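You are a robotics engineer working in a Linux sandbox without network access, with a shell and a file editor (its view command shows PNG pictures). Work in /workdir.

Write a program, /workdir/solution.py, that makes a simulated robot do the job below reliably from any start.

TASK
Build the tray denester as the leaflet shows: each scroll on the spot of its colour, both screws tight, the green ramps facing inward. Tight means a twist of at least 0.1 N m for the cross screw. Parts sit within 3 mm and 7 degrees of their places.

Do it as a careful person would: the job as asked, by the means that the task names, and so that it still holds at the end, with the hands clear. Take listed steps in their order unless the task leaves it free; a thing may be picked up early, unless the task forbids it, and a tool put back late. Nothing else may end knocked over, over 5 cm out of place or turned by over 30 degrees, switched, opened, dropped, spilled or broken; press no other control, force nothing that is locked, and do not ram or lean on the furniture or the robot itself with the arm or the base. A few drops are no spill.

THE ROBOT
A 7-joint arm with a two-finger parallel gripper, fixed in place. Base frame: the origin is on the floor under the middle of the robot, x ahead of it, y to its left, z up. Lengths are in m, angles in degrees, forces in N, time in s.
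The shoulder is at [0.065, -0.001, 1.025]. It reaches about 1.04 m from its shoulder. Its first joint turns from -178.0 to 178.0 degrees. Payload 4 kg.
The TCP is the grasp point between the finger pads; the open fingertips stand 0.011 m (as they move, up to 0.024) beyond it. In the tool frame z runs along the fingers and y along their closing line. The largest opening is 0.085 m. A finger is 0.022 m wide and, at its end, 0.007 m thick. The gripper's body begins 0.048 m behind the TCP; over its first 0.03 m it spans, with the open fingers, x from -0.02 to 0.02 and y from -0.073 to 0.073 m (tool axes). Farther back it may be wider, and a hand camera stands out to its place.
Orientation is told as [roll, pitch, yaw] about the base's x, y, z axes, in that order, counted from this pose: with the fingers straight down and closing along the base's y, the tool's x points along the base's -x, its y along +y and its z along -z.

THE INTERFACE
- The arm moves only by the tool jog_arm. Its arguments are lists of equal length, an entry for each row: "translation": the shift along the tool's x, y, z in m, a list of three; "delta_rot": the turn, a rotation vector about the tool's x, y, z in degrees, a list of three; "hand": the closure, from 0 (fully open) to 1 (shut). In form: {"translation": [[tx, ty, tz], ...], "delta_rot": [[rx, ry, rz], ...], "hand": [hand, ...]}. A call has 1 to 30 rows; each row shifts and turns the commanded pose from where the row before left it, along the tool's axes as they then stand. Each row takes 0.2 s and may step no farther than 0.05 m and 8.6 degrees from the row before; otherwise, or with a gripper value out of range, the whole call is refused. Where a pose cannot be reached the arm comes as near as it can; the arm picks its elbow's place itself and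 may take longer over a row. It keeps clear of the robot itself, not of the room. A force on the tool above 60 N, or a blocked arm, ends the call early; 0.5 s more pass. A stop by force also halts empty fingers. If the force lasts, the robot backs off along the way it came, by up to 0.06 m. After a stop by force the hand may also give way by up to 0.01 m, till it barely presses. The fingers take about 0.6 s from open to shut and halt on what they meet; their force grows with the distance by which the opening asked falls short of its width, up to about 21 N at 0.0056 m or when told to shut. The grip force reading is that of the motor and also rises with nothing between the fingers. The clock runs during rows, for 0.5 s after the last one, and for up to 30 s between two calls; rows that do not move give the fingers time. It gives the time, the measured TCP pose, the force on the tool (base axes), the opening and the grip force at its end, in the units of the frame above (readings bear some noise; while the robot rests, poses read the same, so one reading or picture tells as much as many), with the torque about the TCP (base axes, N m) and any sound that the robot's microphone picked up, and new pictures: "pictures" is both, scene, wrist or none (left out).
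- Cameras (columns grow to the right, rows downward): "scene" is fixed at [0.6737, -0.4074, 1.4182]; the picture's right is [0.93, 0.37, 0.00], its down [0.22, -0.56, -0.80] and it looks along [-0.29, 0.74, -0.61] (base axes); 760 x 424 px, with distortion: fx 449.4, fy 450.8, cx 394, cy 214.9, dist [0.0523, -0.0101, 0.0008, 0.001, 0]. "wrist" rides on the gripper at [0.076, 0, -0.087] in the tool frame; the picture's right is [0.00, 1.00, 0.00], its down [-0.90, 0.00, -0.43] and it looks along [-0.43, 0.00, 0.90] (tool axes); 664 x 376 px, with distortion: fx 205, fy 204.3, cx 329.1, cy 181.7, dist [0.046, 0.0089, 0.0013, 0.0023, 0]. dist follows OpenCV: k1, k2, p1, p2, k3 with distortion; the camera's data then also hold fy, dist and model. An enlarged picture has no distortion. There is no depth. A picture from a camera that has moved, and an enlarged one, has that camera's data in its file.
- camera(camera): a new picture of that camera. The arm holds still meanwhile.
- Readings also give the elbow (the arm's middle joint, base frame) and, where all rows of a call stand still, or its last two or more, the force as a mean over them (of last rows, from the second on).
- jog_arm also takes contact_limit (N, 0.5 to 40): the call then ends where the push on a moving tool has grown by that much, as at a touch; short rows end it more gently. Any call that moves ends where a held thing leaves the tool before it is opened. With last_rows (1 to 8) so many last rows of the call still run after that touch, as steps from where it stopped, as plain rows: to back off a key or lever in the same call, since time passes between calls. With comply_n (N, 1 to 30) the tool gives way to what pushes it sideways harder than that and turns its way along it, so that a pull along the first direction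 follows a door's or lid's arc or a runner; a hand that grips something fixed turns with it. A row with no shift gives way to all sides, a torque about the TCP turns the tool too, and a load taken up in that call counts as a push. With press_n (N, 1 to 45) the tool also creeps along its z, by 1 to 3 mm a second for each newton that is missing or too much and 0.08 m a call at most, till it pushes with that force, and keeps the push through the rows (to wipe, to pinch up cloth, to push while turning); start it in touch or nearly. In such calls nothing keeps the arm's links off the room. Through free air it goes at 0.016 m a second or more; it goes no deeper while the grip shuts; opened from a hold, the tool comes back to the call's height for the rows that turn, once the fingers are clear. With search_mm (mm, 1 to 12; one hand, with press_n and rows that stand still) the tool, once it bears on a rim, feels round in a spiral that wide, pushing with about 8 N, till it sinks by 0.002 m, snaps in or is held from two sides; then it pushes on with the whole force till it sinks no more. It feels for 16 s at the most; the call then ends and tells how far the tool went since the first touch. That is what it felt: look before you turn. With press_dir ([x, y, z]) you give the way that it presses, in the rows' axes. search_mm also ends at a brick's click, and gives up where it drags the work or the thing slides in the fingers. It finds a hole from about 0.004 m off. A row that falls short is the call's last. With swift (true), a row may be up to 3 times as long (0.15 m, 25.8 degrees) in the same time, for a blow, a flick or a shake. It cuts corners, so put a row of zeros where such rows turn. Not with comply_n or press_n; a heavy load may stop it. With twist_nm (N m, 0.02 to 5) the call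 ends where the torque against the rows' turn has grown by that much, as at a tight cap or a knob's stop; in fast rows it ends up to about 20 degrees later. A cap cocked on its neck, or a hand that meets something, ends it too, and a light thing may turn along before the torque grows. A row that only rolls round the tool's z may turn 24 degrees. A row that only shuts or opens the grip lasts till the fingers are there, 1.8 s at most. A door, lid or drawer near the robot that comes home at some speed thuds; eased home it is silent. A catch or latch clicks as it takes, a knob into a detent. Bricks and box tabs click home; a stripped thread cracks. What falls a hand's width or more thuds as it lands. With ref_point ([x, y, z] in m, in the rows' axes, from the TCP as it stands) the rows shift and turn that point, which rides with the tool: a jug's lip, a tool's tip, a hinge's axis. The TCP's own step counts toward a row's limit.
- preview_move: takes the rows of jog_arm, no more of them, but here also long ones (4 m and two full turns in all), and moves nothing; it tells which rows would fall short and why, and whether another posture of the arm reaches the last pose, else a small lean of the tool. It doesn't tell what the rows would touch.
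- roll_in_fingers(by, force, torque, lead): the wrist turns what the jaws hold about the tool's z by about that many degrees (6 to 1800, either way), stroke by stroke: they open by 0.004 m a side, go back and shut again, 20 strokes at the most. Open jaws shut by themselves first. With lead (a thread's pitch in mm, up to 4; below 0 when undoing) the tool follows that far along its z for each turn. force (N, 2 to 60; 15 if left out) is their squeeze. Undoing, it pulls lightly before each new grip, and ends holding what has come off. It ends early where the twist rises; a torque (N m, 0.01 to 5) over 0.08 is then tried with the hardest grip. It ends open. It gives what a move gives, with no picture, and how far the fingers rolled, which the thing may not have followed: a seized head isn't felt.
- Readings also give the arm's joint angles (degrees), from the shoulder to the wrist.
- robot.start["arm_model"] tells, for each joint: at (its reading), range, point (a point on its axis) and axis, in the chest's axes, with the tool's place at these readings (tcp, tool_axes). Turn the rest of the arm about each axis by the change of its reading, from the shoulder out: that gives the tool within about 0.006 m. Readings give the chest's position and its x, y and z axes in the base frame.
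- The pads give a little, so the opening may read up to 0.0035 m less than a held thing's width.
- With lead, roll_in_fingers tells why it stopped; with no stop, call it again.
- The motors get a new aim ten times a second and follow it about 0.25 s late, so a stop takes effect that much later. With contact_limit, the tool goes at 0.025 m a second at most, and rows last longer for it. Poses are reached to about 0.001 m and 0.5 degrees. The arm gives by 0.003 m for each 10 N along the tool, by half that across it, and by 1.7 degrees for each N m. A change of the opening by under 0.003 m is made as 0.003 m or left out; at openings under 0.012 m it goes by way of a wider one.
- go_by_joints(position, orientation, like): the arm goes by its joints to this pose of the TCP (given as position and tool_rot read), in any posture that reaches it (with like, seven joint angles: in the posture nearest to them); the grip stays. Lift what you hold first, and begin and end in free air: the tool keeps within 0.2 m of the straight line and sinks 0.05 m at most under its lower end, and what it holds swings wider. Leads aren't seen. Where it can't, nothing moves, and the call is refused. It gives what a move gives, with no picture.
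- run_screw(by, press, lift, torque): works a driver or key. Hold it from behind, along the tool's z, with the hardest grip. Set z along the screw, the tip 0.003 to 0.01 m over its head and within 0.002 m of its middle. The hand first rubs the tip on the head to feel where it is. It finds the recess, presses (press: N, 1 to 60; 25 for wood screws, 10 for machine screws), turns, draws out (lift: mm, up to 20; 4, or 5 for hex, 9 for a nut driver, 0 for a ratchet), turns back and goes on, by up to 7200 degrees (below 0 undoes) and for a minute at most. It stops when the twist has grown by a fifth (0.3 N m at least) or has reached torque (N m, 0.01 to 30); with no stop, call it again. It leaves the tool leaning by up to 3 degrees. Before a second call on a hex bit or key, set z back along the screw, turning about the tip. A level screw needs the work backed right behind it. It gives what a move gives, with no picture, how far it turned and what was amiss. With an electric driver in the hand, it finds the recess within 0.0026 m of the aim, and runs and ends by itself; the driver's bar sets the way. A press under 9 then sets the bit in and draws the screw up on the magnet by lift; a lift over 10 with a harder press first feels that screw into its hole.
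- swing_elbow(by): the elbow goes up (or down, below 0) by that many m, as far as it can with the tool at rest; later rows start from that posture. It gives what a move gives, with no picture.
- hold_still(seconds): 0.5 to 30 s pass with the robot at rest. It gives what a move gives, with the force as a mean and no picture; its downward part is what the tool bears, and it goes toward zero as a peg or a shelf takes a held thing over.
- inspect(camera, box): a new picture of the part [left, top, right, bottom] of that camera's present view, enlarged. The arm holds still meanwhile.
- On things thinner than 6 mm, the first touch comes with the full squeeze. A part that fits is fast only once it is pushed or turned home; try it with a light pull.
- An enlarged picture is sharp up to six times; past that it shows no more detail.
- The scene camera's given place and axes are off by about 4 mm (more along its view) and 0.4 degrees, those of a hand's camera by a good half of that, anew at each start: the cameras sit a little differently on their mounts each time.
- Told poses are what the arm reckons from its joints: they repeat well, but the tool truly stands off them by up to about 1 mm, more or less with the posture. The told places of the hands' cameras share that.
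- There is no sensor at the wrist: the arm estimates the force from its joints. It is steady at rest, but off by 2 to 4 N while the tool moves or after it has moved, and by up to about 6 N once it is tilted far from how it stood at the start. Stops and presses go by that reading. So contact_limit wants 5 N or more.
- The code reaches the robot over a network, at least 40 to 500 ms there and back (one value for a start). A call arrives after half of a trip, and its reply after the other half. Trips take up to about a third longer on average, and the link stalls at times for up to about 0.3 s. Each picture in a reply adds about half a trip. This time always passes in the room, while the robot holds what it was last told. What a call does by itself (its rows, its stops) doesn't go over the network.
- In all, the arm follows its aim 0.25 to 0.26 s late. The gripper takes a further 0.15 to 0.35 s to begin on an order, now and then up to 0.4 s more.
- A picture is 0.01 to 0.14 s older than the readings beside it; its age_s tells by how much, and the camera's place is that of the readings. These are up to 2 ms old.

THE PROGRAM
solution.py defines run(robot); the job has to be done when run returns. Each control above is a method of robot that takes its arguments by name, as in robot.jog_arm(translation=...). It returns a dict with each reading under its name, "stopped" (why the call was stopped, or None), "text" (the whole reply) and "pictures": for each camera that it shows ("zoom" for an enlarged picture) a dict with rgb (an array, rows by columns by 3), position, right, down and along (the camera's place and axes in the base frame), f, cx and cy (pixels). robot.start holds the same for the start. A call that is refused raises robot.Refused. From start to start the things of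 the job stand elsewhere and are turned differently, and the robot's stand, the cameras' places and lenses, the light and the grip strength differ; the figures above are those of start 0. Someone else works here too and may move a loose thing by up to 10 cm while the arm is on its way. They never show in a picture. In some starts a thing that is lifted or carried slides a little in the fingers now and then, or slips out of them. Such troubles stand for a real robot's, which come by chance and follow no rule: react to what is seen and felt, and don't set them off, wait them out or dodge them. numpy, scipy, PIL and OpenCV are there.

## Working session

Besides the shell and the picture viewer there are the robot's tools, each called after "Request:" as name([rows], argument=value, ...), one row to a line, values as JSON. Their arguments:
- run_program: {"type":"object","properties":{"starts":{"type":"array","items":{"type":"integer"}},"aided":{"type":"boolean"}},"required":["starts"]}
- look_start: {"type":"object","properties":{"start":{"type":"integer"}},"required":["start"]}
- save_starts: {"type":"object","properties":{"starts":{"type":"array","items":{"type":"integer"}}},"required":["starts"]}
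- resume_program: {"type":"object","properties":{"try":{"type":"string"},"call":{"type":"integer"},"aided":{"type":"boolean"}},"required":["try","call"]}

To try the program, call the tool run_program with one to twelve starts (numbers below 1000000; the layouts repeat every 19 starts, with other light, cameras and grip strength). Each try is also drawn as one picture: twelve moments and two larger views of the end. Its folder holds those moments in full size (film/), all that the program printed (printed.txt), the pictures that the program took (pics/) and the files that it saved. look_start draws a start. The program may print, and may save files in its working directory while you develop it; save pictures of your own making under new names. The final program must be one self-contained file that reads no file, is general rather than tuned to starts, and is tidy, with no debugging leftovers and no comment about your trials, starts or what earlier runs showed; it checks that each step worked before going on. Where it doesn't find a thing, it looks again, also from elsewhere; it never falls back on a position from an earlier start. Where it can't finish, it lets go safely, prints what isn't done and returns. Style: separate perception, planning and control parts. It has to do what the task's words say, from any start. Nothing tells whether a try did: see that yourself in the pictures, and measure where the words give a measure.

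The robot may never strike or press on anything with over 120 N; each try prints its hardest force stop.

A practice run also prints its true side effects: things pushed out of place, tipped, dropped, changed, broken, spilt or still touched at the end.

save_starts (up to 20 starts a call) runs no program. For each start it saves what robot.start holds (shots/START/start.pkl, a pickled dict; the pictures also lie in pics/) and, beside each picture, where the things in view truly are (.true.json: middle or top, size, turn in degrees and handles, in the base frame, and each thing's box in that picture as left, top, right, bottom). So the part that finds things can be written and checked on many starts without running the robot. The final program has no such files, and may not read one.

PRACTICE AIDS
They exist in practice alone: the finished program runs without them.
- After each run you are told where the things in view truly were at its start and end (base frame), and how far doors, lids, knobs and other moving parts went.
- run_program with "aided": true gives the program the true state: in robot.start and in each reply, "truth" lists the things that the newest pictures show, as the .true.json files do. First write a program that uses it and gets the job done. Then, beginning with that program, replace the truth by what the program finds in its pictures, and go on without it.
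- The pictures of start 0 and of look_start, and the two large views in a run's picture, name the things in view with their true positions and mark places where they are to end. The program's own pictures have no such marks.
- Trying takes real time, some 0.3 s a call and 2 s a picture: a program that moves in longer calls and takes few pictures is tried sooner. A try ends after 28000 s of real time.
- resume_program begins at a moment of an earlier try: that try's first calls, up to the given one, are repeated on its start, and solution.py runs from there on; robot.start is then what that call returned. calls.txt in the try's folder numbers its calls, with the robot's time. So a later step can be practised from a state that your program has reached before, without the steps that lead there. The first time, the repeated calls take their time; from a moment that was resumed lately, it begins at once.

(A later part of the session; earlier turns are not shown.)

View /tmp/m.png

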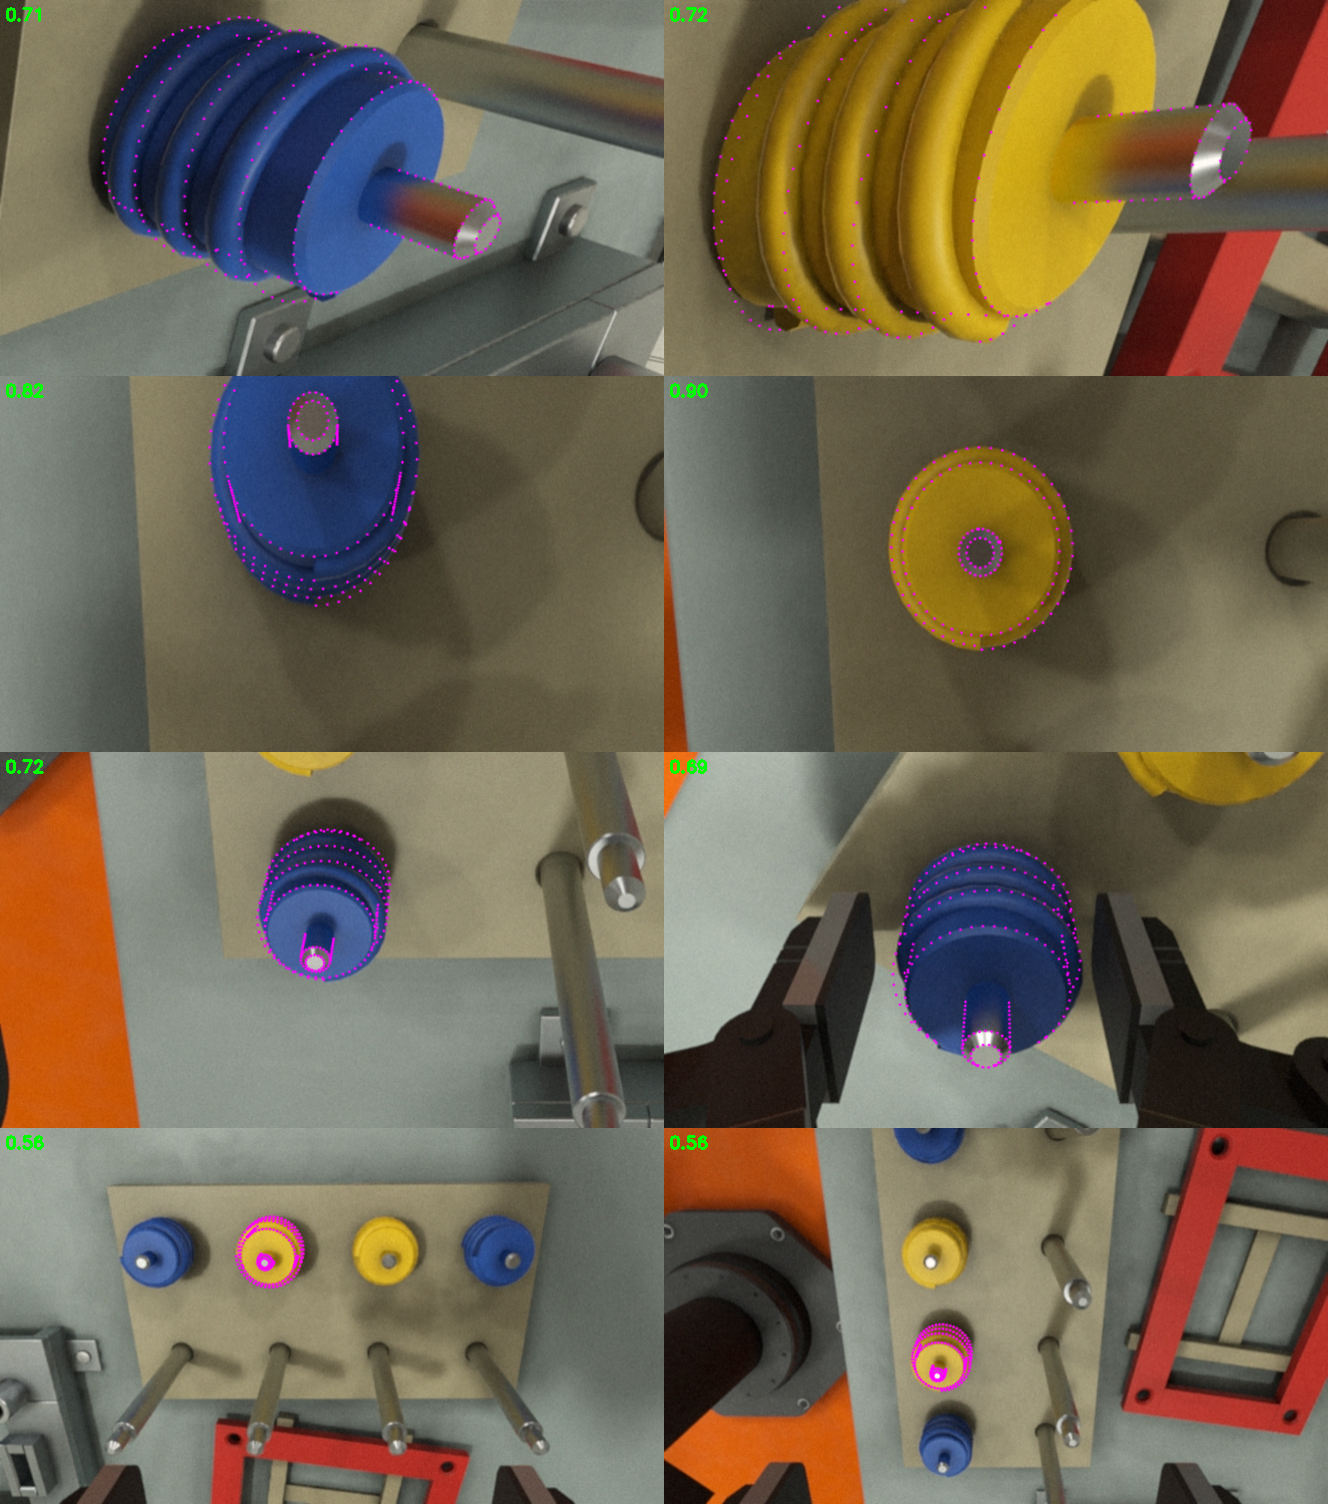

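```bash
cd /workdir; ls; ls src dev runs; cat src/a_geometry.py
```

```text
dev
pics
runs
shots
solution.py
src
start0
dev:
dbg.py
lib0.py
lib1.py
meas.py
mlog.py
mont.py

runs:
002_start0
003_start0
004_start0
005_start0
006_start0
007_start0
008_start0
009_start0
010_start0
011_start0
012_start0
013_start0
014_start0
015_start0
016_start0
017_start0
018_start0
019_start0
020_start0

src:
a_geometry.py
b_kit.py
c_perception.py
"""Builds the tray denester from the parts on the two boards, in the leaflet's order.

Lengths are in mm and angles in degrees; a pose is a 4 x 4 matrix. The file has five parts:
geometry, the kit's shapes, perception, planning and control, and the job that ties them up.
"""
from dataclasses import dataclass, field
from functools import cached_property
from itertools import combinations, product

import cv2
import numpy as np
from scipy.ndimage import map_coordinates
from scipy.spatial import ConvexHull
from scipy.spatial.transform import Rotation


class Trouble(Exception):
    """A step didn't work out."""


# ======================================================================================
# Geometry
# ======================================================================================

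UP = np.array([0.0, 0.0, 1.0])
inverse = np.linalg.inv
length = np.linalg.norm


def rigid(axes, origin):
    pose = np.eye(4)
    pose[:3, :3], pose[:3, 3] = axes, origin
    return pose


def twist(values):
    """The poses for [x, y, z, rotation vector]; takes one such row or many."""
    values = np.asarray(values, float)
    poses = np.tile(np.eye(4), values.shape[:-1] + (1, 1))
    poses[..., :3, :3] = Rotation.from_rotvec(values[..., 3:], degrees=True).as_matrix()
    poses[..., :3, 3] = values[..., :3]
    return poses


def untwist(pose):
    return np.r_[pose[:3, 3], Rotation.from_matrix(pose[:3, :3]).as_rotvec(degrees=True)]


def at(x=0.0, y=0.0, z=0.0, yaw=0.0):
    return twist([x, y, z, 0, 0, yaw])


def turn(x=0.0, y=0.0, z=0.0):
    return twist([0, 0, 0, x, y, z])


def raised(pose, height):
    return at(z=height) @ pose


def turned_about(point, rotation, pose):
    return at(*point) @ turn(*rotation) @ at(*-np.asarray(point)) @ pose


def carry(pose, points):
    """Points of a pose's frame in the frame outside; many poses give one set each."""
    return points @ np.swapaxes(pose[..., :3, :3], -1, -2) + pose[..., None, :3, 3]


def unit(vectors):
    return vectors / (length(vectors, axis=-1, keepdims=True) + 1e-12)


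def yaw_of(pose):
    return np.degrees(np.arctan2(pose[1, 0], pose[0, 0]))


def angle_between(a, b):
    return np.degrees(np.arctan2(length(np.cross(a, b)), np.dot(a, b)))


def wrapped(angle):
    return (angle + 180) % 360 - 180


def span(limit, step):
    """Evenly spaced values from -limit to limit, the smallest first."""
    count = int(round(limit / step))
    return sorted(np.arange(-count, count + 1) * step, key=abs)


def segment(a, b, spacing):
    """Points along a straight edge, each as [x, y, z, tangent]."""
    a, b = np.asarray(a, float), np.asarray(b, float)
    count = max(1, int(length(b - a) / spacing))
    share = (np.arange(count)[:, None] + 0.5) / count
    return np.c_[a + share * (b - a), np.tile(unit(b - a), (count, 1))]


def circle(x, y, z, radius, spacing=2.0):
    angle = np.linspace(0, 2 * np.pi, max(16, int(6.3 * radius / spacing)), endpoint=False)
    c, s = np.cos(angle), np.sin(angle)
    return np.c_[x + radius * c, y + radius * s, z + 0 * c, -s, c, 0 * c]


def rectangle(x, y, z, half_x, half_y, spacing=4.0):
    corners = [(x + i * half_x, y + j * half_y, z) for i, j in ((-1, -1), (1, -1), (1, 1), (-1, 1))]
    return np.vstack([segment(corners[k - 1], corners[k], spacing) for k in range(4)])


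class Block:
    """A convex solid with flat faces."""

    def __init__(self, corners, spacing=3.0):
        corners = np.array(list(corners), float)
        self.planes = np.unique(ConvexHull(corners).equations.round(5), axis=0)
        on = abs(corners @ self.planes[:, :3].T + self.planes[:, 3]) < 0.01
        self.lines = np.vstack([segment(corners[i], corners[j], spacing)
                                for i, j in combinations(range(len(corners)), 2)
                                if (on[i] & on[j]).sum() > 1])

    def edges(self, eye):
        return self.lines

    def contains(self, points):
        return (points @ self.planes[:, :3].T + self.planes[:, 3]).max(-1) < -0.15


class Lathe:
    """A round solid about z, from (radius, z) pairs going up; `rims` are those that show."""

    def __init__(self, profile, rims, spacing=2.0):
        self.profile, self.spacing = np.array(profile, float), spacing
        self.rims = [circle(0, 0, profile[k][1], profile[k][0], spacing) for k in rims]

    def edges(self, eye):
        found = list(self.rims)
        for (r0, z0), (r1, z1) in zip(self.profile, self.profile[1:]):
            if z1 == z0:
                continue
            cosine = (r0 + (r1 - r0) / (z1 - z0) * (eye[2] - z0)) / (np.hypot(*eye[:2]) + 1e-9)
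            for side in (-1, 1) if abs(cosine) < 1 else ():
                angle = np.arctan2(eye[1], eye[0]) + side * np.arccos(cosine)
                c, s = np.cos(angle), np.sin(angle)
                found.append(segment((r0 * c, r0 * s, z0), (r1 * c, r1 * s, z1), self.spacing))
        return np.vstack(found or [np.zeros((0, 6))])

    def contains(self, points):
        radius, z = self.profile.T
        limit = np.interp(points[..., 2], z, radius, left=0, right=0)
        return np.hypot(points[..., 0], points[..., 1]) < limit - 0.15


class Coil:
    """A round ridge that winds about z in whole turns from the x side; `way` is 1 or -1."""

    def __init__(self, radius, thickness, z0, pitch, turns, way):
        self.radius, self.thickness, self.z0, self.pitch, self.turns, self.way = radius, thickness, z0, pitch, turns, way
        share = np.linspace(0, turns, 50 * turns)
        c, s = np.cos(2 * np.pi * share), way * np.sin(2 * np.pi * share)
        self.spine = np.c_[radius * c, radius * s, z0 + pitch * share]
        self.course = unit(np.gradient(self.spine, axis=0))

    def edges(self, eye):
        aside = self.thickness * unit(np.cross(self.course, eye - self.spine))
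        flanks = [self.spine + side * aside for side in (-1, 1)]
        edges = np.vstack([np.c_[flank, unit(np.gradient(flank, axis=0))] for flank in flanks])
        return edges[np.hypot(edges[:, 0], edges[:, 1]) > self.radius + 0.3 * self.thickness]

    def contains(self, points):
        share = self.way * np.arctan2(points[..., 1], points[..., 0]) / (2 * np.pi) % 1
        level = (points[..., 2] - self.z0) / self.pitch - share
        off = (level - np.clip(level.round(), 0, self.turns - 1)) * self.pitch
        return np.hypot(np.hypot(points[..., 0], points[..., 1]) - self.radius, off) < self.thickness - 0.15


class Shape:
    """Solids, and further edges that lie on them."""

    def __init__(self, solids=(), marks=()):
        self.solids, self.marks = solids, list(marks)

    def edges(self, eye):
        return np.vstack([solid.edges(eye) for solid in self.solids] + self.marks)

    def contains(self, points):
        inside = np.zeros(points.shape[:-1], bool)
        for solid in self.solids:
            inside |= solid.contains(points)
        return inside

    @cached_property
    def outline(self):
        """Points all round the shape, to keep the hand clear of."""
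        eyes = ((900, 0, 0), (0, 900, 0))
        return np.unique(np.vstack([self.edges(np.array(eye, float))[:, :3] for eye in eyes]), axis=0)


def box(half_x, half_y, z0, z1, spacing=3.0):
    return Block(product((-half_x, half_x), (-half_y, half_y), (z0, z1)), spacing)
```

```bash
cd /workdir; cat src/b_kit.py; cat src/c_perception.py
```

```text
# ======================================================================================
# The kit and the hand: shapes and places
# ======================================================================================

CORNERS = list(product((-1, 1), (-1, 1)))

# The base's frame lies in the middle of its plate's top, with x along the bench.
PLATE_HEIGHT = 30.0
POST_HEIGHT = 35.0
BASE = Shape(marks=[circle(40 * i, 67.3 * j, 0.1, 19.4, 3) for i, j in CORNERS]
             + [circle(80.2 * i, 54.1 * j, 24.6, 10.8) for i, j in CORNERS]
             + [rectangle(40 * i, 64 * j, 11.5, 4.75, 4.75, 3) for i, j in CORNERS]
             + [circle(0, 64 * j, POST_HEIGHT, 7.5) for j in (-1, 1)]
             + [rectangle(80 * i, 0, 15, 5.5, 14.3, 3) for i in (-1, 1)]
             + [rectangle(0, 0, 0, 67.3, 47, 6)])

# Every other frame lies in the middle of the thing's underside.
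BOARD = Shape([box(130, 70, 0, 20, 6)])
SCROLL = Shape([Lathe([(15.3, 0), (15.3, 34)], [1]),
                Lathe([(4, 34), (4, 46.5), (2.5, 48)], [1, 2], 1.0)])
BAR = Shape([box(53, 11, 0, 10)],
            [circle(x, 0, 9.2, r, 1.2) for x, r in ((-40, 4.55), (0, 3.4), (40, 4.55))])
SCREW = Shape([Lathe([(3, 0), (3, 16)], [0], 0.8),
               Lathe([(5.25, 16), (5.25, 18.5), (4.3, 20)], [0, 2], 0.8)])
GUIDE = Shape([Block([(x, y, z) for y in (-20, 20) for x, z in ((12, 13), (12, 66), (4, 66), (-12, 41), (-12, 13))], 2),
               box(5, 14, 0, 13)])
ROD = Shape([Lathe([(6, 0), (6, 126)], [0, 1], 2.5),
             Lathe([(4, 126), (4, 137.5), (1.8, 141)], [1, 2], 1.0)])
FRAME = Shape(marks=[rectangle(0, 0, 10, 94, 66), rectangle(0, 0, 10, 72, 41.8)]
              + [circle(80 * i, 54 * j, 9, 4.75, 1.5) for i, j in CORNERS])
DRIVER = Shape([Lathe([(1, 0), (3, 4.5), (3, 100)], [1], 1.5),
                Lathe([(8, 100), (12.5, 104), (12.5, 110), (11, 120), (15, 140), (16, 158), (15, 185), (13, 198), (7, 204)], [], 2.5)])

FINGERTIP = 24.0


def finger_gap(points, opening):
    """How far points in the tool's frame are from the fingers and the gripper; inside is below 0."""
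    x, y, z = abs(points[..., 0]), abs(points[..., 1]), points[..., 2]
    knuckle, half = 61 + opening / 7, opening / 2
    outer = np.interp(z, [-60, -48, -15, 14, 23], [knuckle, knuckle, half + 27, half + 13, half + 7])
    inner = np.where(z > -48, half, -99)
    return np.max([x - np.interp(z, [-48, -15, -14], [20, 18, 11]), y - outer, inner - y, z - 23, -78 - z], axis=0)


# ======================================================================================
# Perception
# ======================================================================================

# Hue (from, to), saturation (from, to), brightness (from, to).
COLOURS = {
    "blue": (200, 250, 0.40, 1.0, 0.10, 1.0),
    "yellow": (34, 66, 0.60, 1.0, 0.20, 1.0),
    "green": (95, 165, 0.40, 1.0, 0.10, 1.0),
    "red": (340, 372, 0.50, 1.0, 0.15, 1.0),
    "tan": (15, 70, 0.17, 0.60, 0.15, 1.0),
    "dark": (0, 360, 0.0, 0.50, 0.0, 0.27),
}


class View:
    """A picture with the place of its camera; `mount` corrects the told place."""

    def __init__(self, picture, mount=np.eye(4), tool=None, opening=0.0):
        axes = np.column_stack([picture[name] for name in ("right", "down", "along")])
        self.told = rigid(Rotation.from_matrix(axes).as_matrix(), 1000 * np.array(picture["position"]))
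        self.camera = self.told @ mount
        self.rgb = np.asarray(picture["rgb"], np.float32) / 255
        self.focal = np.array([picture["f"], picture.get("fy", picture["f"])])
        self.middle = np.array([picture["cx"], picture["cy"]])
        self.lens = picture.get("dist")
        self.size = np.array(self.rgb.shape[1::-1])
        self.tool, self.opening = tool, opening

    def pixels(self, points):
        """Where points, given in the camera's frame, show."""
        depth = np.maximum(points[..., 2], 1e-3)
        a, b = np.clip(points[..., 0] / depth, -5, 5), np.clip(points[..., 1] / depth, -5, 5)
        if self.lens is not None:
            k1, k2, p1, p2, k3 = self.lens
            r = a * a + b * b
            gain = np.maximum(1 + r * (k1 + r * (k2 + r * k3)), 0.7)
            a, b = (a * gain + 2 * p1 * a * b + p2 * (r + 2 * a * a),
                    b * gain + 2 * p2 * a * b + p1 * (r + 2 * b * b))
        return np.stack([a, b], -1) * self.focal + self.middle

    def project(self, points):
        return self.pixels(carry(inverse(self.camera), points))

    def inside(self, pixels, margin=0):
        return ((pixels >= margin) & (pixels <= self.size - 1 - margin)).all(-1)

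    @cached_property
    def lab(self):
        lab = cv2.cvtColor(self.rgb, cv2.COLOR_RGB2Lab) * np.float32([1, 1.5, 1.5])
        return cv2.GaussianBlur(lab, (0, 0), 1.0)

    @cached_property
    def slopes(self):
        return [cv2.Sobel(self.lab, -1, *order, scale=0.25) for order in ((1, 0), (0, 1))]

    @cached_property
    def grain(self):
        """The contrast from which on an edge counts."""
        return max(1.5, 2.5 * float(np.median(length(self.slopes[0], axis=2))))

    @cached_property
    def hsv(self):
        """Hue, saturation and brightness, with the colour cast taken out."""
        rgb = cv2.GaussianBlur(self.rgb, (0, 0), 0.7)
        top, bottom = rgb.max(2), rgb.min(2)
        grey = rgb[(bottom > 0.7 * top) & (top > 0.2) & (top < 0.9)]
        if len(grey) > 1000:
            rgb = rgb / np.median(grey / grey.mean(1, keepdims=True), axis=0)
        return np.moveaxis(cv2.cvtColor(np.clip(rgb, 0, 1), cv2.COLOR_RGB2HSV), -1, 0)

    def mask(self, colour):
        hue, saturation, value = self.hsv
        h0, h1, s0, s1, v0, v1 = COLOURS[colour]
        return np.float32(((hue - h0) % 360 <= h1 - h0) & (saturation >= s0) & (saturation <= s1)
                          & (value >= v0) & (value <= v1))

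    def visible_edges(self, shape, relative):
        """The edges that show of a shape whose pose in the camera's frame is `relative`."""
        eye = inverse(relative)[:3, 3]
        edges = shape.edges(eye)
        edges = edges[self.inside(self.pixels(carry(relative, edges[:, :3])), 4)]
        rays = edges[:, None, :3] + (eye - edges[:, None, :3]) * np.geomspace(0.003, 0.9, 70)[:, None]
        hidden = shape.contains(rays).any(1)
        if self.tool is not None:
            to_tool = inverse(self.tool) @ self.camera @ relative
            hidden |= (finger_gap(carry(to_tool, rays), self.opening) < 0).any(1)
        return edges[~hidden]

    def traces(self, edges, relative):
        """The pixels of edges and the directions across them."""
        here = self.pixels(carry(relative, edges[:, :3]))
        along = unit(self.pixels(carry(relative, edges[:, :3] + 0.1 * edges[:, 3:])) - here)
        return here, along[..., ::-1] * [1, -1]

    def nearest_edges(self, here, across, reach):
        """How far across from each pixel the picture has an edge, and whether it has one."""
        steps = np.arange(-np.ceil(reach) - 1.5, np.ceil(reach) + 1.6, 0.5)
        along = across[:, ::-1] * [1, -1]
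        spots = (here[:, None, None] + across[:, None, None] * steps[:, None, None]
                 + along[:, None, None] * np.array([-1.5, 0, 1.5])[:, None])
        profile = np.stack([map_coordinates(self.lab[..., k], [spots[..., 1], spots[..., 0]], order=1,
                                            mode="nearest").mean(2) for k in range(3)], -1)
        contrast = length(profile[:, 4:] - profile[:, :-4], axis=2)
        before, peak, after, steps = contrast[:, :-2], contrast[:, 1:-1], contrast[:, 2:], steps[3:-3]
        merit = np.sqrt(peak) * np.exp(-(steps / reach) ** 2)
        merit *= (peak >= before) & (peak > after) & (peak > self.grain)
        best = np.arange(len(here)), merit.argmax(1)
        fine = 0.25 * (before - after) / np.minimum(before + after - 2 * peak, -1e-6)
        return (steps + fine)[best], merit[best] > 0

    def scale(self, relative, edges):
        """Pixels to a mm at these edges."""
        return self.focal[0] / np.maximum(carry(relative, edges[:, :3])[:, 2], 20)

    def support(self, shape, pose, slack=0.45):
        """The share of a shape's edges that the picture bears out."""
        relative = inverse(self.camera) @ pose
        edges = self.visible_edges(shape, relative)
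        if len(edges) < 12:
            return 0.0
        tolerance = np.maximum(1.0, slack * self.scale(relative, edges))
        here, across = self.traces(edges, relative)
        offset, found = self.nearest_edges(here, across, tolerance.mean() + 0.5)
        slope_x, slope_y = (cv2.remap(s, np.float32(here + across * offset[:, None])[None], None, cv2.INTER_LINEAR)[0]
                            for s in self.slopes)
        crosswise = length(slope_x * across[:, :1] + slope_y * across[:, 1:], axis=1)
        lengthwise = length(slope_x * across[:, 1:] - slope_y * across[:, :1], axis=1)
        return float(np.mean(found & (abs(offset) < tolerance) & (crosswise > 1.7 * lengthwise)))

    def rank(self, shape, pose, trials, blur):
        """The poses among `trials`, all near `pose`, by how well their edges meet the picture's."""
        relative = inverse(self.camera) @ pose
        edges = self.visible_edges(shape, relative)
        if len(edges) < 12:
            return trials
        edges = edges[::1 + len(edges) // 160]
        gx, gy = self.slopes
        xx, yy, xy = (gx * gx).sum(2), (gy * gy).sum(2), (gx * gy).sum(2)
        weight = 1 / (xx + yy + (2 * self.grain) ** 2)
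        bias = cv2.GaussianBlur(np.dstack([(xx - yy) * weight, 2 * xy * weight]), (0, 0),
                                max(0.7, blur * np.median(self.scale(relative, edges))))
        scores = []
        for batch in np.array_split(trials, 1 + len(trials) // 2000):
            here, across = self.traces(edges, inverse(self.camera) @ batch)
            found = cv2.remap(bias, np.float32(here), None, cv2.INTER_LINEAR)
            nx, ny = across[..., 0], across[..., 1]
            scores.append((found[..., 0] * (nx * nx - ny * ny) + found[..., 1] * 2 * nx * ny).mean(1))
        return trials[np.argsort(-np.concatenate(scores))]


def adjust(views, shape, relatives, spread, reaches):
    """Fits values so that a shape's edges meet those of the views.

    `relatives(values)` gives the shape's pose in each camera's frame, `spread` how far each value
    may be from zero, and `reaches` how far (mm) edges are looked for in each round.
    """
    spread = np.maximum(spread, 1e-4)
    values = np.zeros(len(spread))
    for reach in reaches:
        matches = []
        for view, relative in zip(views, relatives(values)):
            edges = view.visible_edges(shape, relative)
            if len(edges) < 12:
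                return values
            scale = view.scale(relative, edges)
            here, across = view.traces(edges, relative)
            offset, found = view.nearest_edges(here, across, max(1.5, reach * np.median(scale)))
            matches.append((edges[found, :3], (here + across * offset[:, None])[found],
                            (across / scale[:, None])[found]))

        def misfit(trial):
            return np.concatenate([((view.pixels(carry(relative, points)) - target) * across).sum(1)
                                   for view, relative, (points, target, across)
                                   in zip(views, relatives(trial), matches)])

        error = misfit(values)
        slope = np.column_stack([(misfit(values + 0.01 * step) - error) / 0.01 for step in np.eye(len(values))])
        change = np.zeros(len(values))
        for _ in range(6):
            weight = 1 / (1 + ((error + slope @ change) / (0.3 * reach)) ** 2) / 0.5 ** 2
            change = -np.linalg.solve(slope.T * weight @ slope + np.diag(spread ** -2),
                                      slope.T * weight @ error + values / spread ** 2)
        values += change
    return values


def fit(view, shape, guess, spread, search=(), frame=None):
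    """The pose near `guess` at which a shape meets the picture, and the support for it.

    `spread` and `search` are shifts and turns along the axes of `frame` (the shape's own if left
    out): how freely the fit may move, and the values that are tried first.
    """
    frame = guess if frame is None else frame
    own = inverse(frame) @ guess
    starts = [frame]
    if len(search):
        step = max(1.0, min(np.diff(np.unique(search[0])), default=1.0))
        ranked = view.rank(shape, guess, frame @ twist(list(product(*search))) @ own, 0.5 * step)
        probe, starts = shape.outline[::1 + len(shape.outline) // 12], []
        for trial in ranked[:300]:
            if len(starts) < 3 and all(length(carry(trial, probe) - carry(start @ own, probe), axis=1).max() > 2.5 * step
                                       for start in starts):
                starts.append(trial @ inverse(own))
    results = []
    for start in starts:
        seen = inverse(view.camera) @ start
        values = adjust([view], shape, lambda v: [seen @ twist(v) @ own], spread, (2.0, 1.2, 0.8, 0.6))
        pose = start @ twist(values) @ own
        results.append((pose, view.support(shape, pose)))
    return max(results, key=lambda result: result[1])


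def spot(view, pattern, around, radius, yaws, cell=3.0):
    """The likeliest places of a colour pattern on the level of the pose `around`, with scores.

    A pattern lists (colour, height, patches); a patch is (x, y, half length, half width, weight).
    """
    extent = max(np.hypot(abs(x) + a, abs(y) + b) for *_, patches in pattern for x, y, a, b, _ in patches)
    near = np.arange(-np.ceil(extent / cell), np.ceil(extent / cell) + 1) * cell
    wide = np.arange(-np.ceil((radius + extent) / cell), np.ceil((radius + extent) / cell) + 1) * cell
    ground = np.stack(np.meshgrid(wide, wide, [0.0]), -1)[:, :, 0] + around[:3, 3]
    layers = [cv2.remap(view.mask(colour), np.float32(view.project(ground + height * UP)), None, cv2.INTER_LINEAR)
              for colour, height, _ in pattern]
    grid = np.stack(np.meshgrid(near, near, [0.0]), -1)[:, :, 0]
    best, best_yaw = np.zeros(ground.shape[:2]), np.zeros(ground.shape[:2])
    for yaw in yaws:
        local, score = carry(at(yaw=-yaw), grid), 1.0
        for layer, (_, _, patches) in zip(layers, pattern):
            kernel = 0.0
            for x, y, a, b, weight in patches:
                cover = np.clip((np.array([a, b]) - abs(local[..., :2] - (x, y))) / cell + 0.5, 0, 1).prod(-1)
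                kernel = kernel + weight * cover / cover.sum()
            response = cv2.filter2D(layer, -1, np.float32(kernel), borderType=cv2.BORDER_CONSTANT)
            score = score * np.maximum(response, 0) ** (1 / len(pattern))
        best_yaw[score > best] = yaw
        best = np.maximum(best, score)
    best[length(ground - around[:3, 3], axis=2) > radius] = 0
    found = []
    while len(found) < 3 and best.max() > 0.2:
        k = np.unravel_index(best.argmax(), best.shape)
        found.append((at(*ground[k], best_yaw[k]), best[k]))
        best[length(ground - ground[k], axis=2) < 0.6 * extent] = 0
    return found
```

```bash
cd /workdir; cat dev/dbg.py; cat /tmp/t1.py; cat /tmp/dim.py; cat dev/mlog.py
```

```text
import sys,pickle,glob,cv2,numpy as np
def lib(parts='abc'):
    g={}; src=''.join(open(f).read() for f in sorted(glob.glob('/workdir/src/*.py')) if f.split('/')[-1][0] in parts)
    open('/tmp/_lib.py','w').write(src); sys.path.insert(0,'/tmp'); sys.modules.pop('_lib',None); import _lib; return _lib
def overlay(S,view,items,label='',k=1):
    im=np.ascontiguousarray((view.rgb[...,::-1]*255).astype(np.uint8))
    if k!=1: im=cv2.resize(im,None,fx=k,fy=k,interpolation=cv2.INTER_CUBIC)
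    for (shape,pose),col in zip(items,[(255,0,255),(0,255,255),(255,255,0)]*9):
        rel=S.inverse(view.camera)@pose; e=view.visible_edges(shape,rel)
        for u in view.pixels(S.carry(rel,e[:,:3])): cv2.circle(im,tuple(int(((a+.5)*k-.5)*16) for a in u),12,col,-1,cv2.LINE_AA,4)
    cv2.putText(im,label,(5,20),0,0.55,(0,255,0),2); return im
def sheet(ims,cols=2,fn='/tmp/m.png',size=(664,376)):
    ims=[i if i.shape[1::-1]==size else cv2.resize(i,size,interpolation=cv2.INTER_AREA) for i in ims]
    while len(ims)%cols: ims.append(ims[0]*0)
    cv2.imwrite(fn,np.vstack([np.hstack(ims[i:i+cols]) for i in range(0,len(ims),cols)]))
import sys; sys.path.insert(0,'/workdir/dev')
from dbg import *
S=lib(); from _lib import *
import time
M=twist([3.16,.49,-6.79,*np.degrees([-7.69e-3,.57e-3,0])])
LOG={}
def V(r,i,w=85):
    if r not in LOG: LOG[r]=pickle.load(open(f'/workdir/runs/{r}_start0/log.pkl','rb'))
    e=LOG[r][i]; return View(e['pic'],M,rigid(e['pose'][1],e['pose'][0]*1000),w)
A=at(202.57,560.65,740,-44.89); B=at(618.0,138.5,740,-51.17); BS=at(492.37,434.09,770.1,-45.23); F=at(320.67,681.3,752,-53.65)
def held(v,T0,P): return v.tool@inverse(T0)@P
if __name__=='__main__':
  ims=[]
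  def go(v,sh,g,spread=(2,2,1,.01,.01,1),name=''):
    t=time.time(); p,s=fit(v,sh,g,spread); print(name,np.round(untwist(inverse(g)@p),2),round(s,2),round(time.time()-t,2))
    ims.append(overlay(S,v,[(sh,p)],name+' %.2f'%s))
  go(V('003',26),SCROLL,A@at(99,-35,20),name='scroll')
  go(V('005',0,48),SCROLL,A@at(99,-35,20),name='scroll pre')
  go(V('006',0,20),SCREW,B@at(-99,35,21),name='screw pre')
  go(V('006',2,10.4),SCREW,held(V('006',2),V('006',1).tool,B@at(-99,35,21)),name='screw held')
  go(V('003',43),GUIDE,B@at(25,35,22),name='guide')
  go(V('017',3,56),GUIDE,B@at(25,35,22),name='guide pre')
  go(V('017',8,30),ROD,A@at(99,35,3),name='rod')
  go(V('003',41),BAR,B@at(69,-35,27),name='bar')
  sheet(ims)
import sys; sys.path.insert(0,'/tmp')
from t1 import *
from scipy.spatial import cKDTree
from scipy.optimize import least_squares
def dimfit(make,par,items,reaches=(1.5,1,.7,.5,.5),sd=.35,shared=(1,1,.3,.01,.01,.5),prior=1.5):
    """items: (view, guess, group, arg)"""
    names=list(par); p0=np.array([par[k] for k in names],float); groups=sorted({it[2] for it in items})
    sig=np.r_[[prior]*len(names),np.tile(shared,len(groups)),[sd]*3*len(items)]; x=np.zeros(len(sig)); n=len(names)
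    def state(x):
        p=dict(zip(names,p0+x[:n])); sh={}; out=[]
        for i,(v,g,gr,arg) in enumerate(items):
            if arg not in sh: sh[arg]=make(p,arg)
            k=n+6*groups.index(gr); j=n+6*len(groups)+3*i
            out.append((sh[arg],at(*x[j:j+3])@g@twist(x[k:k+6])))
        return out
    for reach in reaches:
        obs=[]
        for (v,*_),(sh,P) in zip(items,state(x)):
            rel=inverse(v.camera)@P; e=v.visible_edges(sh,rel)
            if len(e)<5: obs.append(None); continue
            sc=v.scale(rel,e); h,a=v.traces(e,rel); off,ok=v.nearest_edges(h,a,max(1.5,reach*np.median(sc)))
            obs.append((e[ok],(h+a*off[:,None])[ok],(a/sc[:,None])[ok]))
        def res(x):
            r=[]
            for (v,*_),(sh,P),o in zip(items,state(x),obs):
                if o is None: continue
                rel=inverse(v.camera)@P; e=sh.edges(inverse(rel)[:3,3]); k=cKDTree(np.c_[e[:,:3],2*e[:,3:]]).query(np.c_[o[0][:,:3],2*o[0][:,3:]])[1]
                q=e[k,:3]+e[k,3:]*((o[0][:,:3]-e[k,:3])*e[k,3:]).sum(1)[:,None]
                r.append(((v.pixels(carry(rel,q))-o[1])*o[2]).sum(1))
            return np.concatenate(r)
        r=res(x); J=np.column_stack([(res(x+.01*s)-r)/.01 for s in np.eye(len(x))]); J[abs(J)>20]=0; d=0*x
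        for _ in range(8):
            w=1/(1+((r+J@d)/(.25*reach))**2)/.3**2; d=-np.linalg.solve(J.T*w@J+np.diag(sig**-2.),J.T*w@r+x/sig**2)
        x+=d
    print('med',np.median(abs(r)).round(3),{k:round(float(a),2) for k,a in zip(names,p0+x[:n])})
    print({g:np.round(x[n+6*i:n+6*i+6],2).tolist() for i,g in enumerate(groups)}); print(np.round(x[n+6*len(groups):].reshape(-1,3),1).tolist())
    return [overlay(S,v,[(sh,P)],'%.2f'%v.support(sh,P)) for (v,*_),(sh,P) in zip(items,state(x))]
if __name__=='__main__':
    def scroll(p,way): return Shape([Lathe([(p['r'],0),(p['r'],p['z1']),(p['rt'],34)],[0,1],),Lathe([(p['pr'],34),(p['pr'],p['pz']),(p['pf'],p['top'])],[1,2],1.),Coil(p['cr'],p['ct'],p['z0'],p['pitch'],3,way)])
    par=dict(r=15,z1=33,rt=14,pr=4,pz=46.5,pf=2.5,top=48,cr=15,ct=3,z0=3.5,pitch=9)
    for wb in (1,-1):
        it=[(V('020',0),A@at(99,-35,20),'a',wb),(V('020',1),A@at(33,-35,20),'b',-wb)]
        print([round(v.support(scroll(par,w),g,1),2) for v,g,_,w in it])
    wb=int(sys.argv[1])
    it=[(V('020',0),A@at(99,-35,20),'a',wb),(V('020',1),A@at(33,-35,20),'b',-wb),(V('020',4),A@at(-99,-35,20),'c',wb),(V('020',5),A@at(-33,-35,20),'d',-wb),(V('003',26),A@at(99,-35,20),'a',wb),(V('005',0,48),A@at(99,-35,20),'a',wb),(V('003',29),A@at(33,-35,20),'b',-wb),(V('003',25),A@at(33,-35,20),'b',-wb)]
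    sheet(dimfit(scroll,par,it,shared=(.4,.4,.3,.01,.01,.5)))
import sys,pickle,cv2,numpy as np
# usage: mlog.py run cols idx...   (entries of log.pkl)
import glob
d=glob.glob(f'/workdir/runs/{sys.argv[1]}*')[0]
L=pickle.load(open(d+'/log.pkl','rb')); cols=int(sys.argv[2]); ims=[]
for i in sys.argv[3:]:
    im=np.ascontiguousarray(L[int(i)]['pic']['rgb'][...,::-1])
    if im.shape[1]>664: im=cv2.resize(im,(664,371),interpolation=cv2.INTER_AREA)
    im=cv2.copyMakeBorder(im,0,max(0,376-im.shape[0]),0,max(0,664-im.shape[1]),0)
    cv2.putText(im,i+' '+L[int(i)]['name'],(5,20),0,0.6,(255,0,255),2); ims.append(im[:376,:664])
while len(ims)%cols: ims.append(ims[0]*0)
cv2.imwrite('/tmp/m.png',np.vstack([np.hstack(ims[i:i+cols]) for i in range(0,len(ims),cols)]))
```

```bash
cd /workdir; time python /tmp/dim.py -1; cat dev/lib0.py; cat dev/lib1.py
```

```text
[0.81, 0.71]
[0.85, 0.82]
med 0.084 {'r': 15.49, 'z1': 32.18, 'rt': 14.13, 'pr': 4.0, 'pz': 45.72, 'pf': 2.53, 'top': 47.32, 'cr': 17.19, 'ct': 1.24, 'z0': 3.13, 'pitch': 8.85}
{'a': [0.61, 0.25, 0.22, -0.0, -0.0, 0.07], 'b': [0.45, -0.04, 0.2, -0.0, 0.0, 0.09], 'c': [0.02, 0.13, 0.1, -0.0, -0.0, -0.0], 'd': [0.13, 0.11, 0.15, -0.0, -0.0, -0.01]}
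[[0.2, -0.2, 0.3], [0.2, -0.2, 0.4], [0.1, 0.1, 0.1], [0.1, -0.0, 0.2], [-0.2, -0.3, -0.2], [0.4, 0.3, 0.2], [0.0, 0.1, -0.1], [-0.0, -0.2, -0.0]]
import numpy as np, pickle
from scipy.spatial.transform import Rotation as Rot
R0=np.diag([-1.,1.,-1.])
def rpy(r): return Rot.from_euler('xyz',r,degrees=True).as_matrix()@R0
def down(yaw,tilt=0): return rpy([0,0,yaw])@Rot.from_euler('y',tilt,degrees=True).as_matrix()
class Arm:
    def __init__(s,robot):
        s.r=robot; s.last=robot.start; s.hand=1-min(1,robot.start['gripper_width']/0.085); s.log=[]
    @property
    def p(s): return np.array(s.last['position'])
    @property
    def R(s): return rpy(s.last['tool_rot'])
    def rows(s,p,R,step=0.04,ang=8):
        p0,Rs=s.p,s.R
        rv=Rot.from_matrix(Rs.T@R).as_rotvec()
        n=max(1,int(np.ceil(max(np.linalg.norm(p-p0)/step,np.degrees(np.linalg.norm(rv))/ang))))
        T=[];D=[]
        for i in range(n):
            Ri=Rs@Rot.from_rotvec(rv*i/n).as_matrix()
            T.append((Ri.T@(p-p0)/n).tolist()); D.append(np.degrees(rv/n).tolist())
        return T,D
    def go(s,p,R=None,step=0.04,settle=1,**kw):
        p=np.array(p,float)
        if R is None: R=s.R
        T,D=s.rows(p,R,step)
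        T+=[[0,0,0]]*settle; D+=[[0,0,0]]*settle
        for i in range(0,len(T),30):
            s.last=s.r.jog_arm(translation=T[i:i+30],delta_rot=D[i:i+30],hand=[s.hand]*len(T[i:i+30]),**kw)
        print('go',np.round(p,4),'err',np.round((s.p-p)*1000,1),'rot',np.round(np.degrees(Rot.from_matrix(s.R@R.T).as_rotvec()),2),'F',s.last['force'],'T',s.last['wrist_torque'],s.last['stopped'],s.last['joint angles'],'t',s.last['time'])
        return s.last
    def grip(s,w,n=1):
        s.hand=float(np.clip(1-w/0.085,0,1))
        s.last=s.r.jog_arm(translation=[[0,0,0]]*n,delta_rot=[[0,0,0]]*n,hand=[s.hand]*n)
        print('grip',w,s.last['gripper_width'],s.last['gripper_force'],s.last['force'],s.last['position'],s.last['stopped'])
    def pic(s,name,cam='wrist',box=None):
        r=s.r.camera(camera=cam) if box is None else s.r.inspect(camera=cam,box=[float(b) for b in box])
        pic=list(r['pictures'].values())[0]
        s.log.append(dict(name=name,pic=pic,pose=(s.p,s.R),q=s.last['joint angles'],truth=r.get('truth'),keys=list(r.keys())))
        return pic
    def zoom(s,name,P,k,cam='wrist'):
        if cam=='wrist':
            R=s.R; c=s.p+R@np.array([0.076,0,-0.087]); A=R@np.array([[0,1,0],[-0.9027,0,-0.4304],[-0.4304,0,0.9027]]).T
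            f,cx,cy,W,H=205,329.1,181.7,664,376
        else:
            q=dict(position=np.array([0.6737,-0.4074,1.4182]),right=[0.9307,0.3658,0],down=[0.2218,-0.5644,-0.7952],along=[-0.2909,0.7401,-0.6064],f=449.4,cx=394,cy=214.9)
            c=q['position'];A=np.array([q['right'],q['down'],q['along']]).T; f,cx,cy,W,H=q['f'],q['cx'],q['cy'],760,424
        x=A.T@(np.array(P)-c); u=cx+f*x[0]/x[2]; v=cy+f*x[1]/x[2]
        w,h=W/k/2,H/k/2
        u=np.clip(u,w,W-w); v=np.clip(v,h,H-h)
        return s.pic(name,cam,[u-w,v-h,u+w,v+h])
    def save(s,fn='log.pkl'): pickle.dump(s.log,open(fn,'wb'))
class Arm2(Arm):
    def __init__(s,robot):
        super().__init__(robot); s.cp,s.cR=s.p,s.R
    def rows(s,p,R,step=0.04,ang=8):
        p0,Rs=s.cp,s.cR
        rv=Rot.from_matrix(Rs.T@R).as_rotvec()
        n=max(1,int(np.ceil(max(np.linalg.norm(p-p0)/step,np.degrees(np.linalg.norm(rv))/ang))))
        T=[];D=[]
        for i in range(n):
            Ri=Rs@Rot.from_rotvec(rv*i/n).as_matrix()
            T.append((Ri.T@(p-p0)/n).tolist()); D.append(np.degrees(rv/n).tolist())
        s.cp,s.cR=p,R
        return T,D
    def sync(s): s.cp,s.cR=s.p,s.R
    def go(s,p,R=None,step=0.04,settle=0,**kw):
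        r=super().go(p,s.cR if R is None else R,step,settle,**kw)
        if r['stopped'] or 'press_n' in kw: s.sync()
        if 'sound' in r: print('   SOUND',r['sound'])
        return r
    def up(s,z,**k): return s.go([*s.cp[:2],z],**k)
    def tp(s,name):
        for t in s.log[-1]['truth'] or []:
            if name in t['name']: print('    ',t['name'],t['centre'],t['yaw'],t['tilt'],t['size'])
def fr(x,y,yaw):
    c,sn=np.cos(np.radians(yaw)),np.sin(np.radians(yaw))
    return lambda u,n,z:np.array([x+(c*u-sn*n)/1000,y+(sn*u+c*n)/1000,z])
BASE=fr(.49237,.43409,-45.23);BY=-45.23
A=fr(.20257,.56065,-44.89);AY=-44.89
B=fr(.61754-.00063+.0006,.13769+.00078+.0005,-51.17);YB=-51.17
def pick(a,name,P,yaw,w,zs,close=0.0):
    a.go([P[0],P[1],zs],down(yaw)); a.grip(w); a.go(P+[0,0,.03]); a.go(P,step=.01,contact_limit=10); a.zoom(name+'_pre',a.p+[0,0,-.02],3)
    a.grip(close); a.up(P[2]+.03,step=.006); a.up(zs); a.zoom(name+'_held',a.p+[0,0,-.03],3); a.tp(name)
def put(a,name,P,yaw,w,zs,h=.025,lim=12):
    a.go([P[0],P[1],zs],down(yaw)); a.go(P+[0,0,h]);a.zoom(name+'_over',a.p+[0,0,-.03],3); a.go(P-[0,0,.004],step=.003,contact_limit=lim)
    print('   SEAT',np.round((a.p-P)*1000,1)); a.zoom(name+'_in',a.p+[0,0,-.03],3)
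    if w is None: return
    a.grip(w); a.up(P[2]+.04,step=.01); a.up(zs);a.pic(name+'_done'); a.tp(name)
def show(a,r):
    a.last=r; a.sync(); print({k:v for k,v in r.items() if k not in('text','truth','pictures','elbow','chest position','chest axes','arm_model')})
def path(a,poses,**kw):
    T=[];D=[]
    for p,R in poses:
        t,d=a.rows(np.array(p),R); T+=t; D+=d
    for i in range(0,len(T),30):
        a.last=a.r.jog_arm(translation=T[i:i+30],delta_rot=D[i:i+30],hand=[a.hand]*len(T[i:i+30]),**kw)
    print('path err',np.round((a.p-a.cp)*1000,1),a.last['force'],a.last['wrist_torque'],a.last['gripper_width'],a.last['stopped'],a.last['joint angles'])
def inhand(a):
    for t in a.log[-1]['truth'] or []:
        if 'driver' in t['name']: print('   ',t, np.round(a.R.T@(np.array(t['centre'])-a.p)*1000,1), np.round(a.R.T@(np.array(t['handles'][0])-a.p)*1000,1) if 'handles' in t else '')
real	0m2.374s
user	0m2.896s
sys	0m0.196s
```

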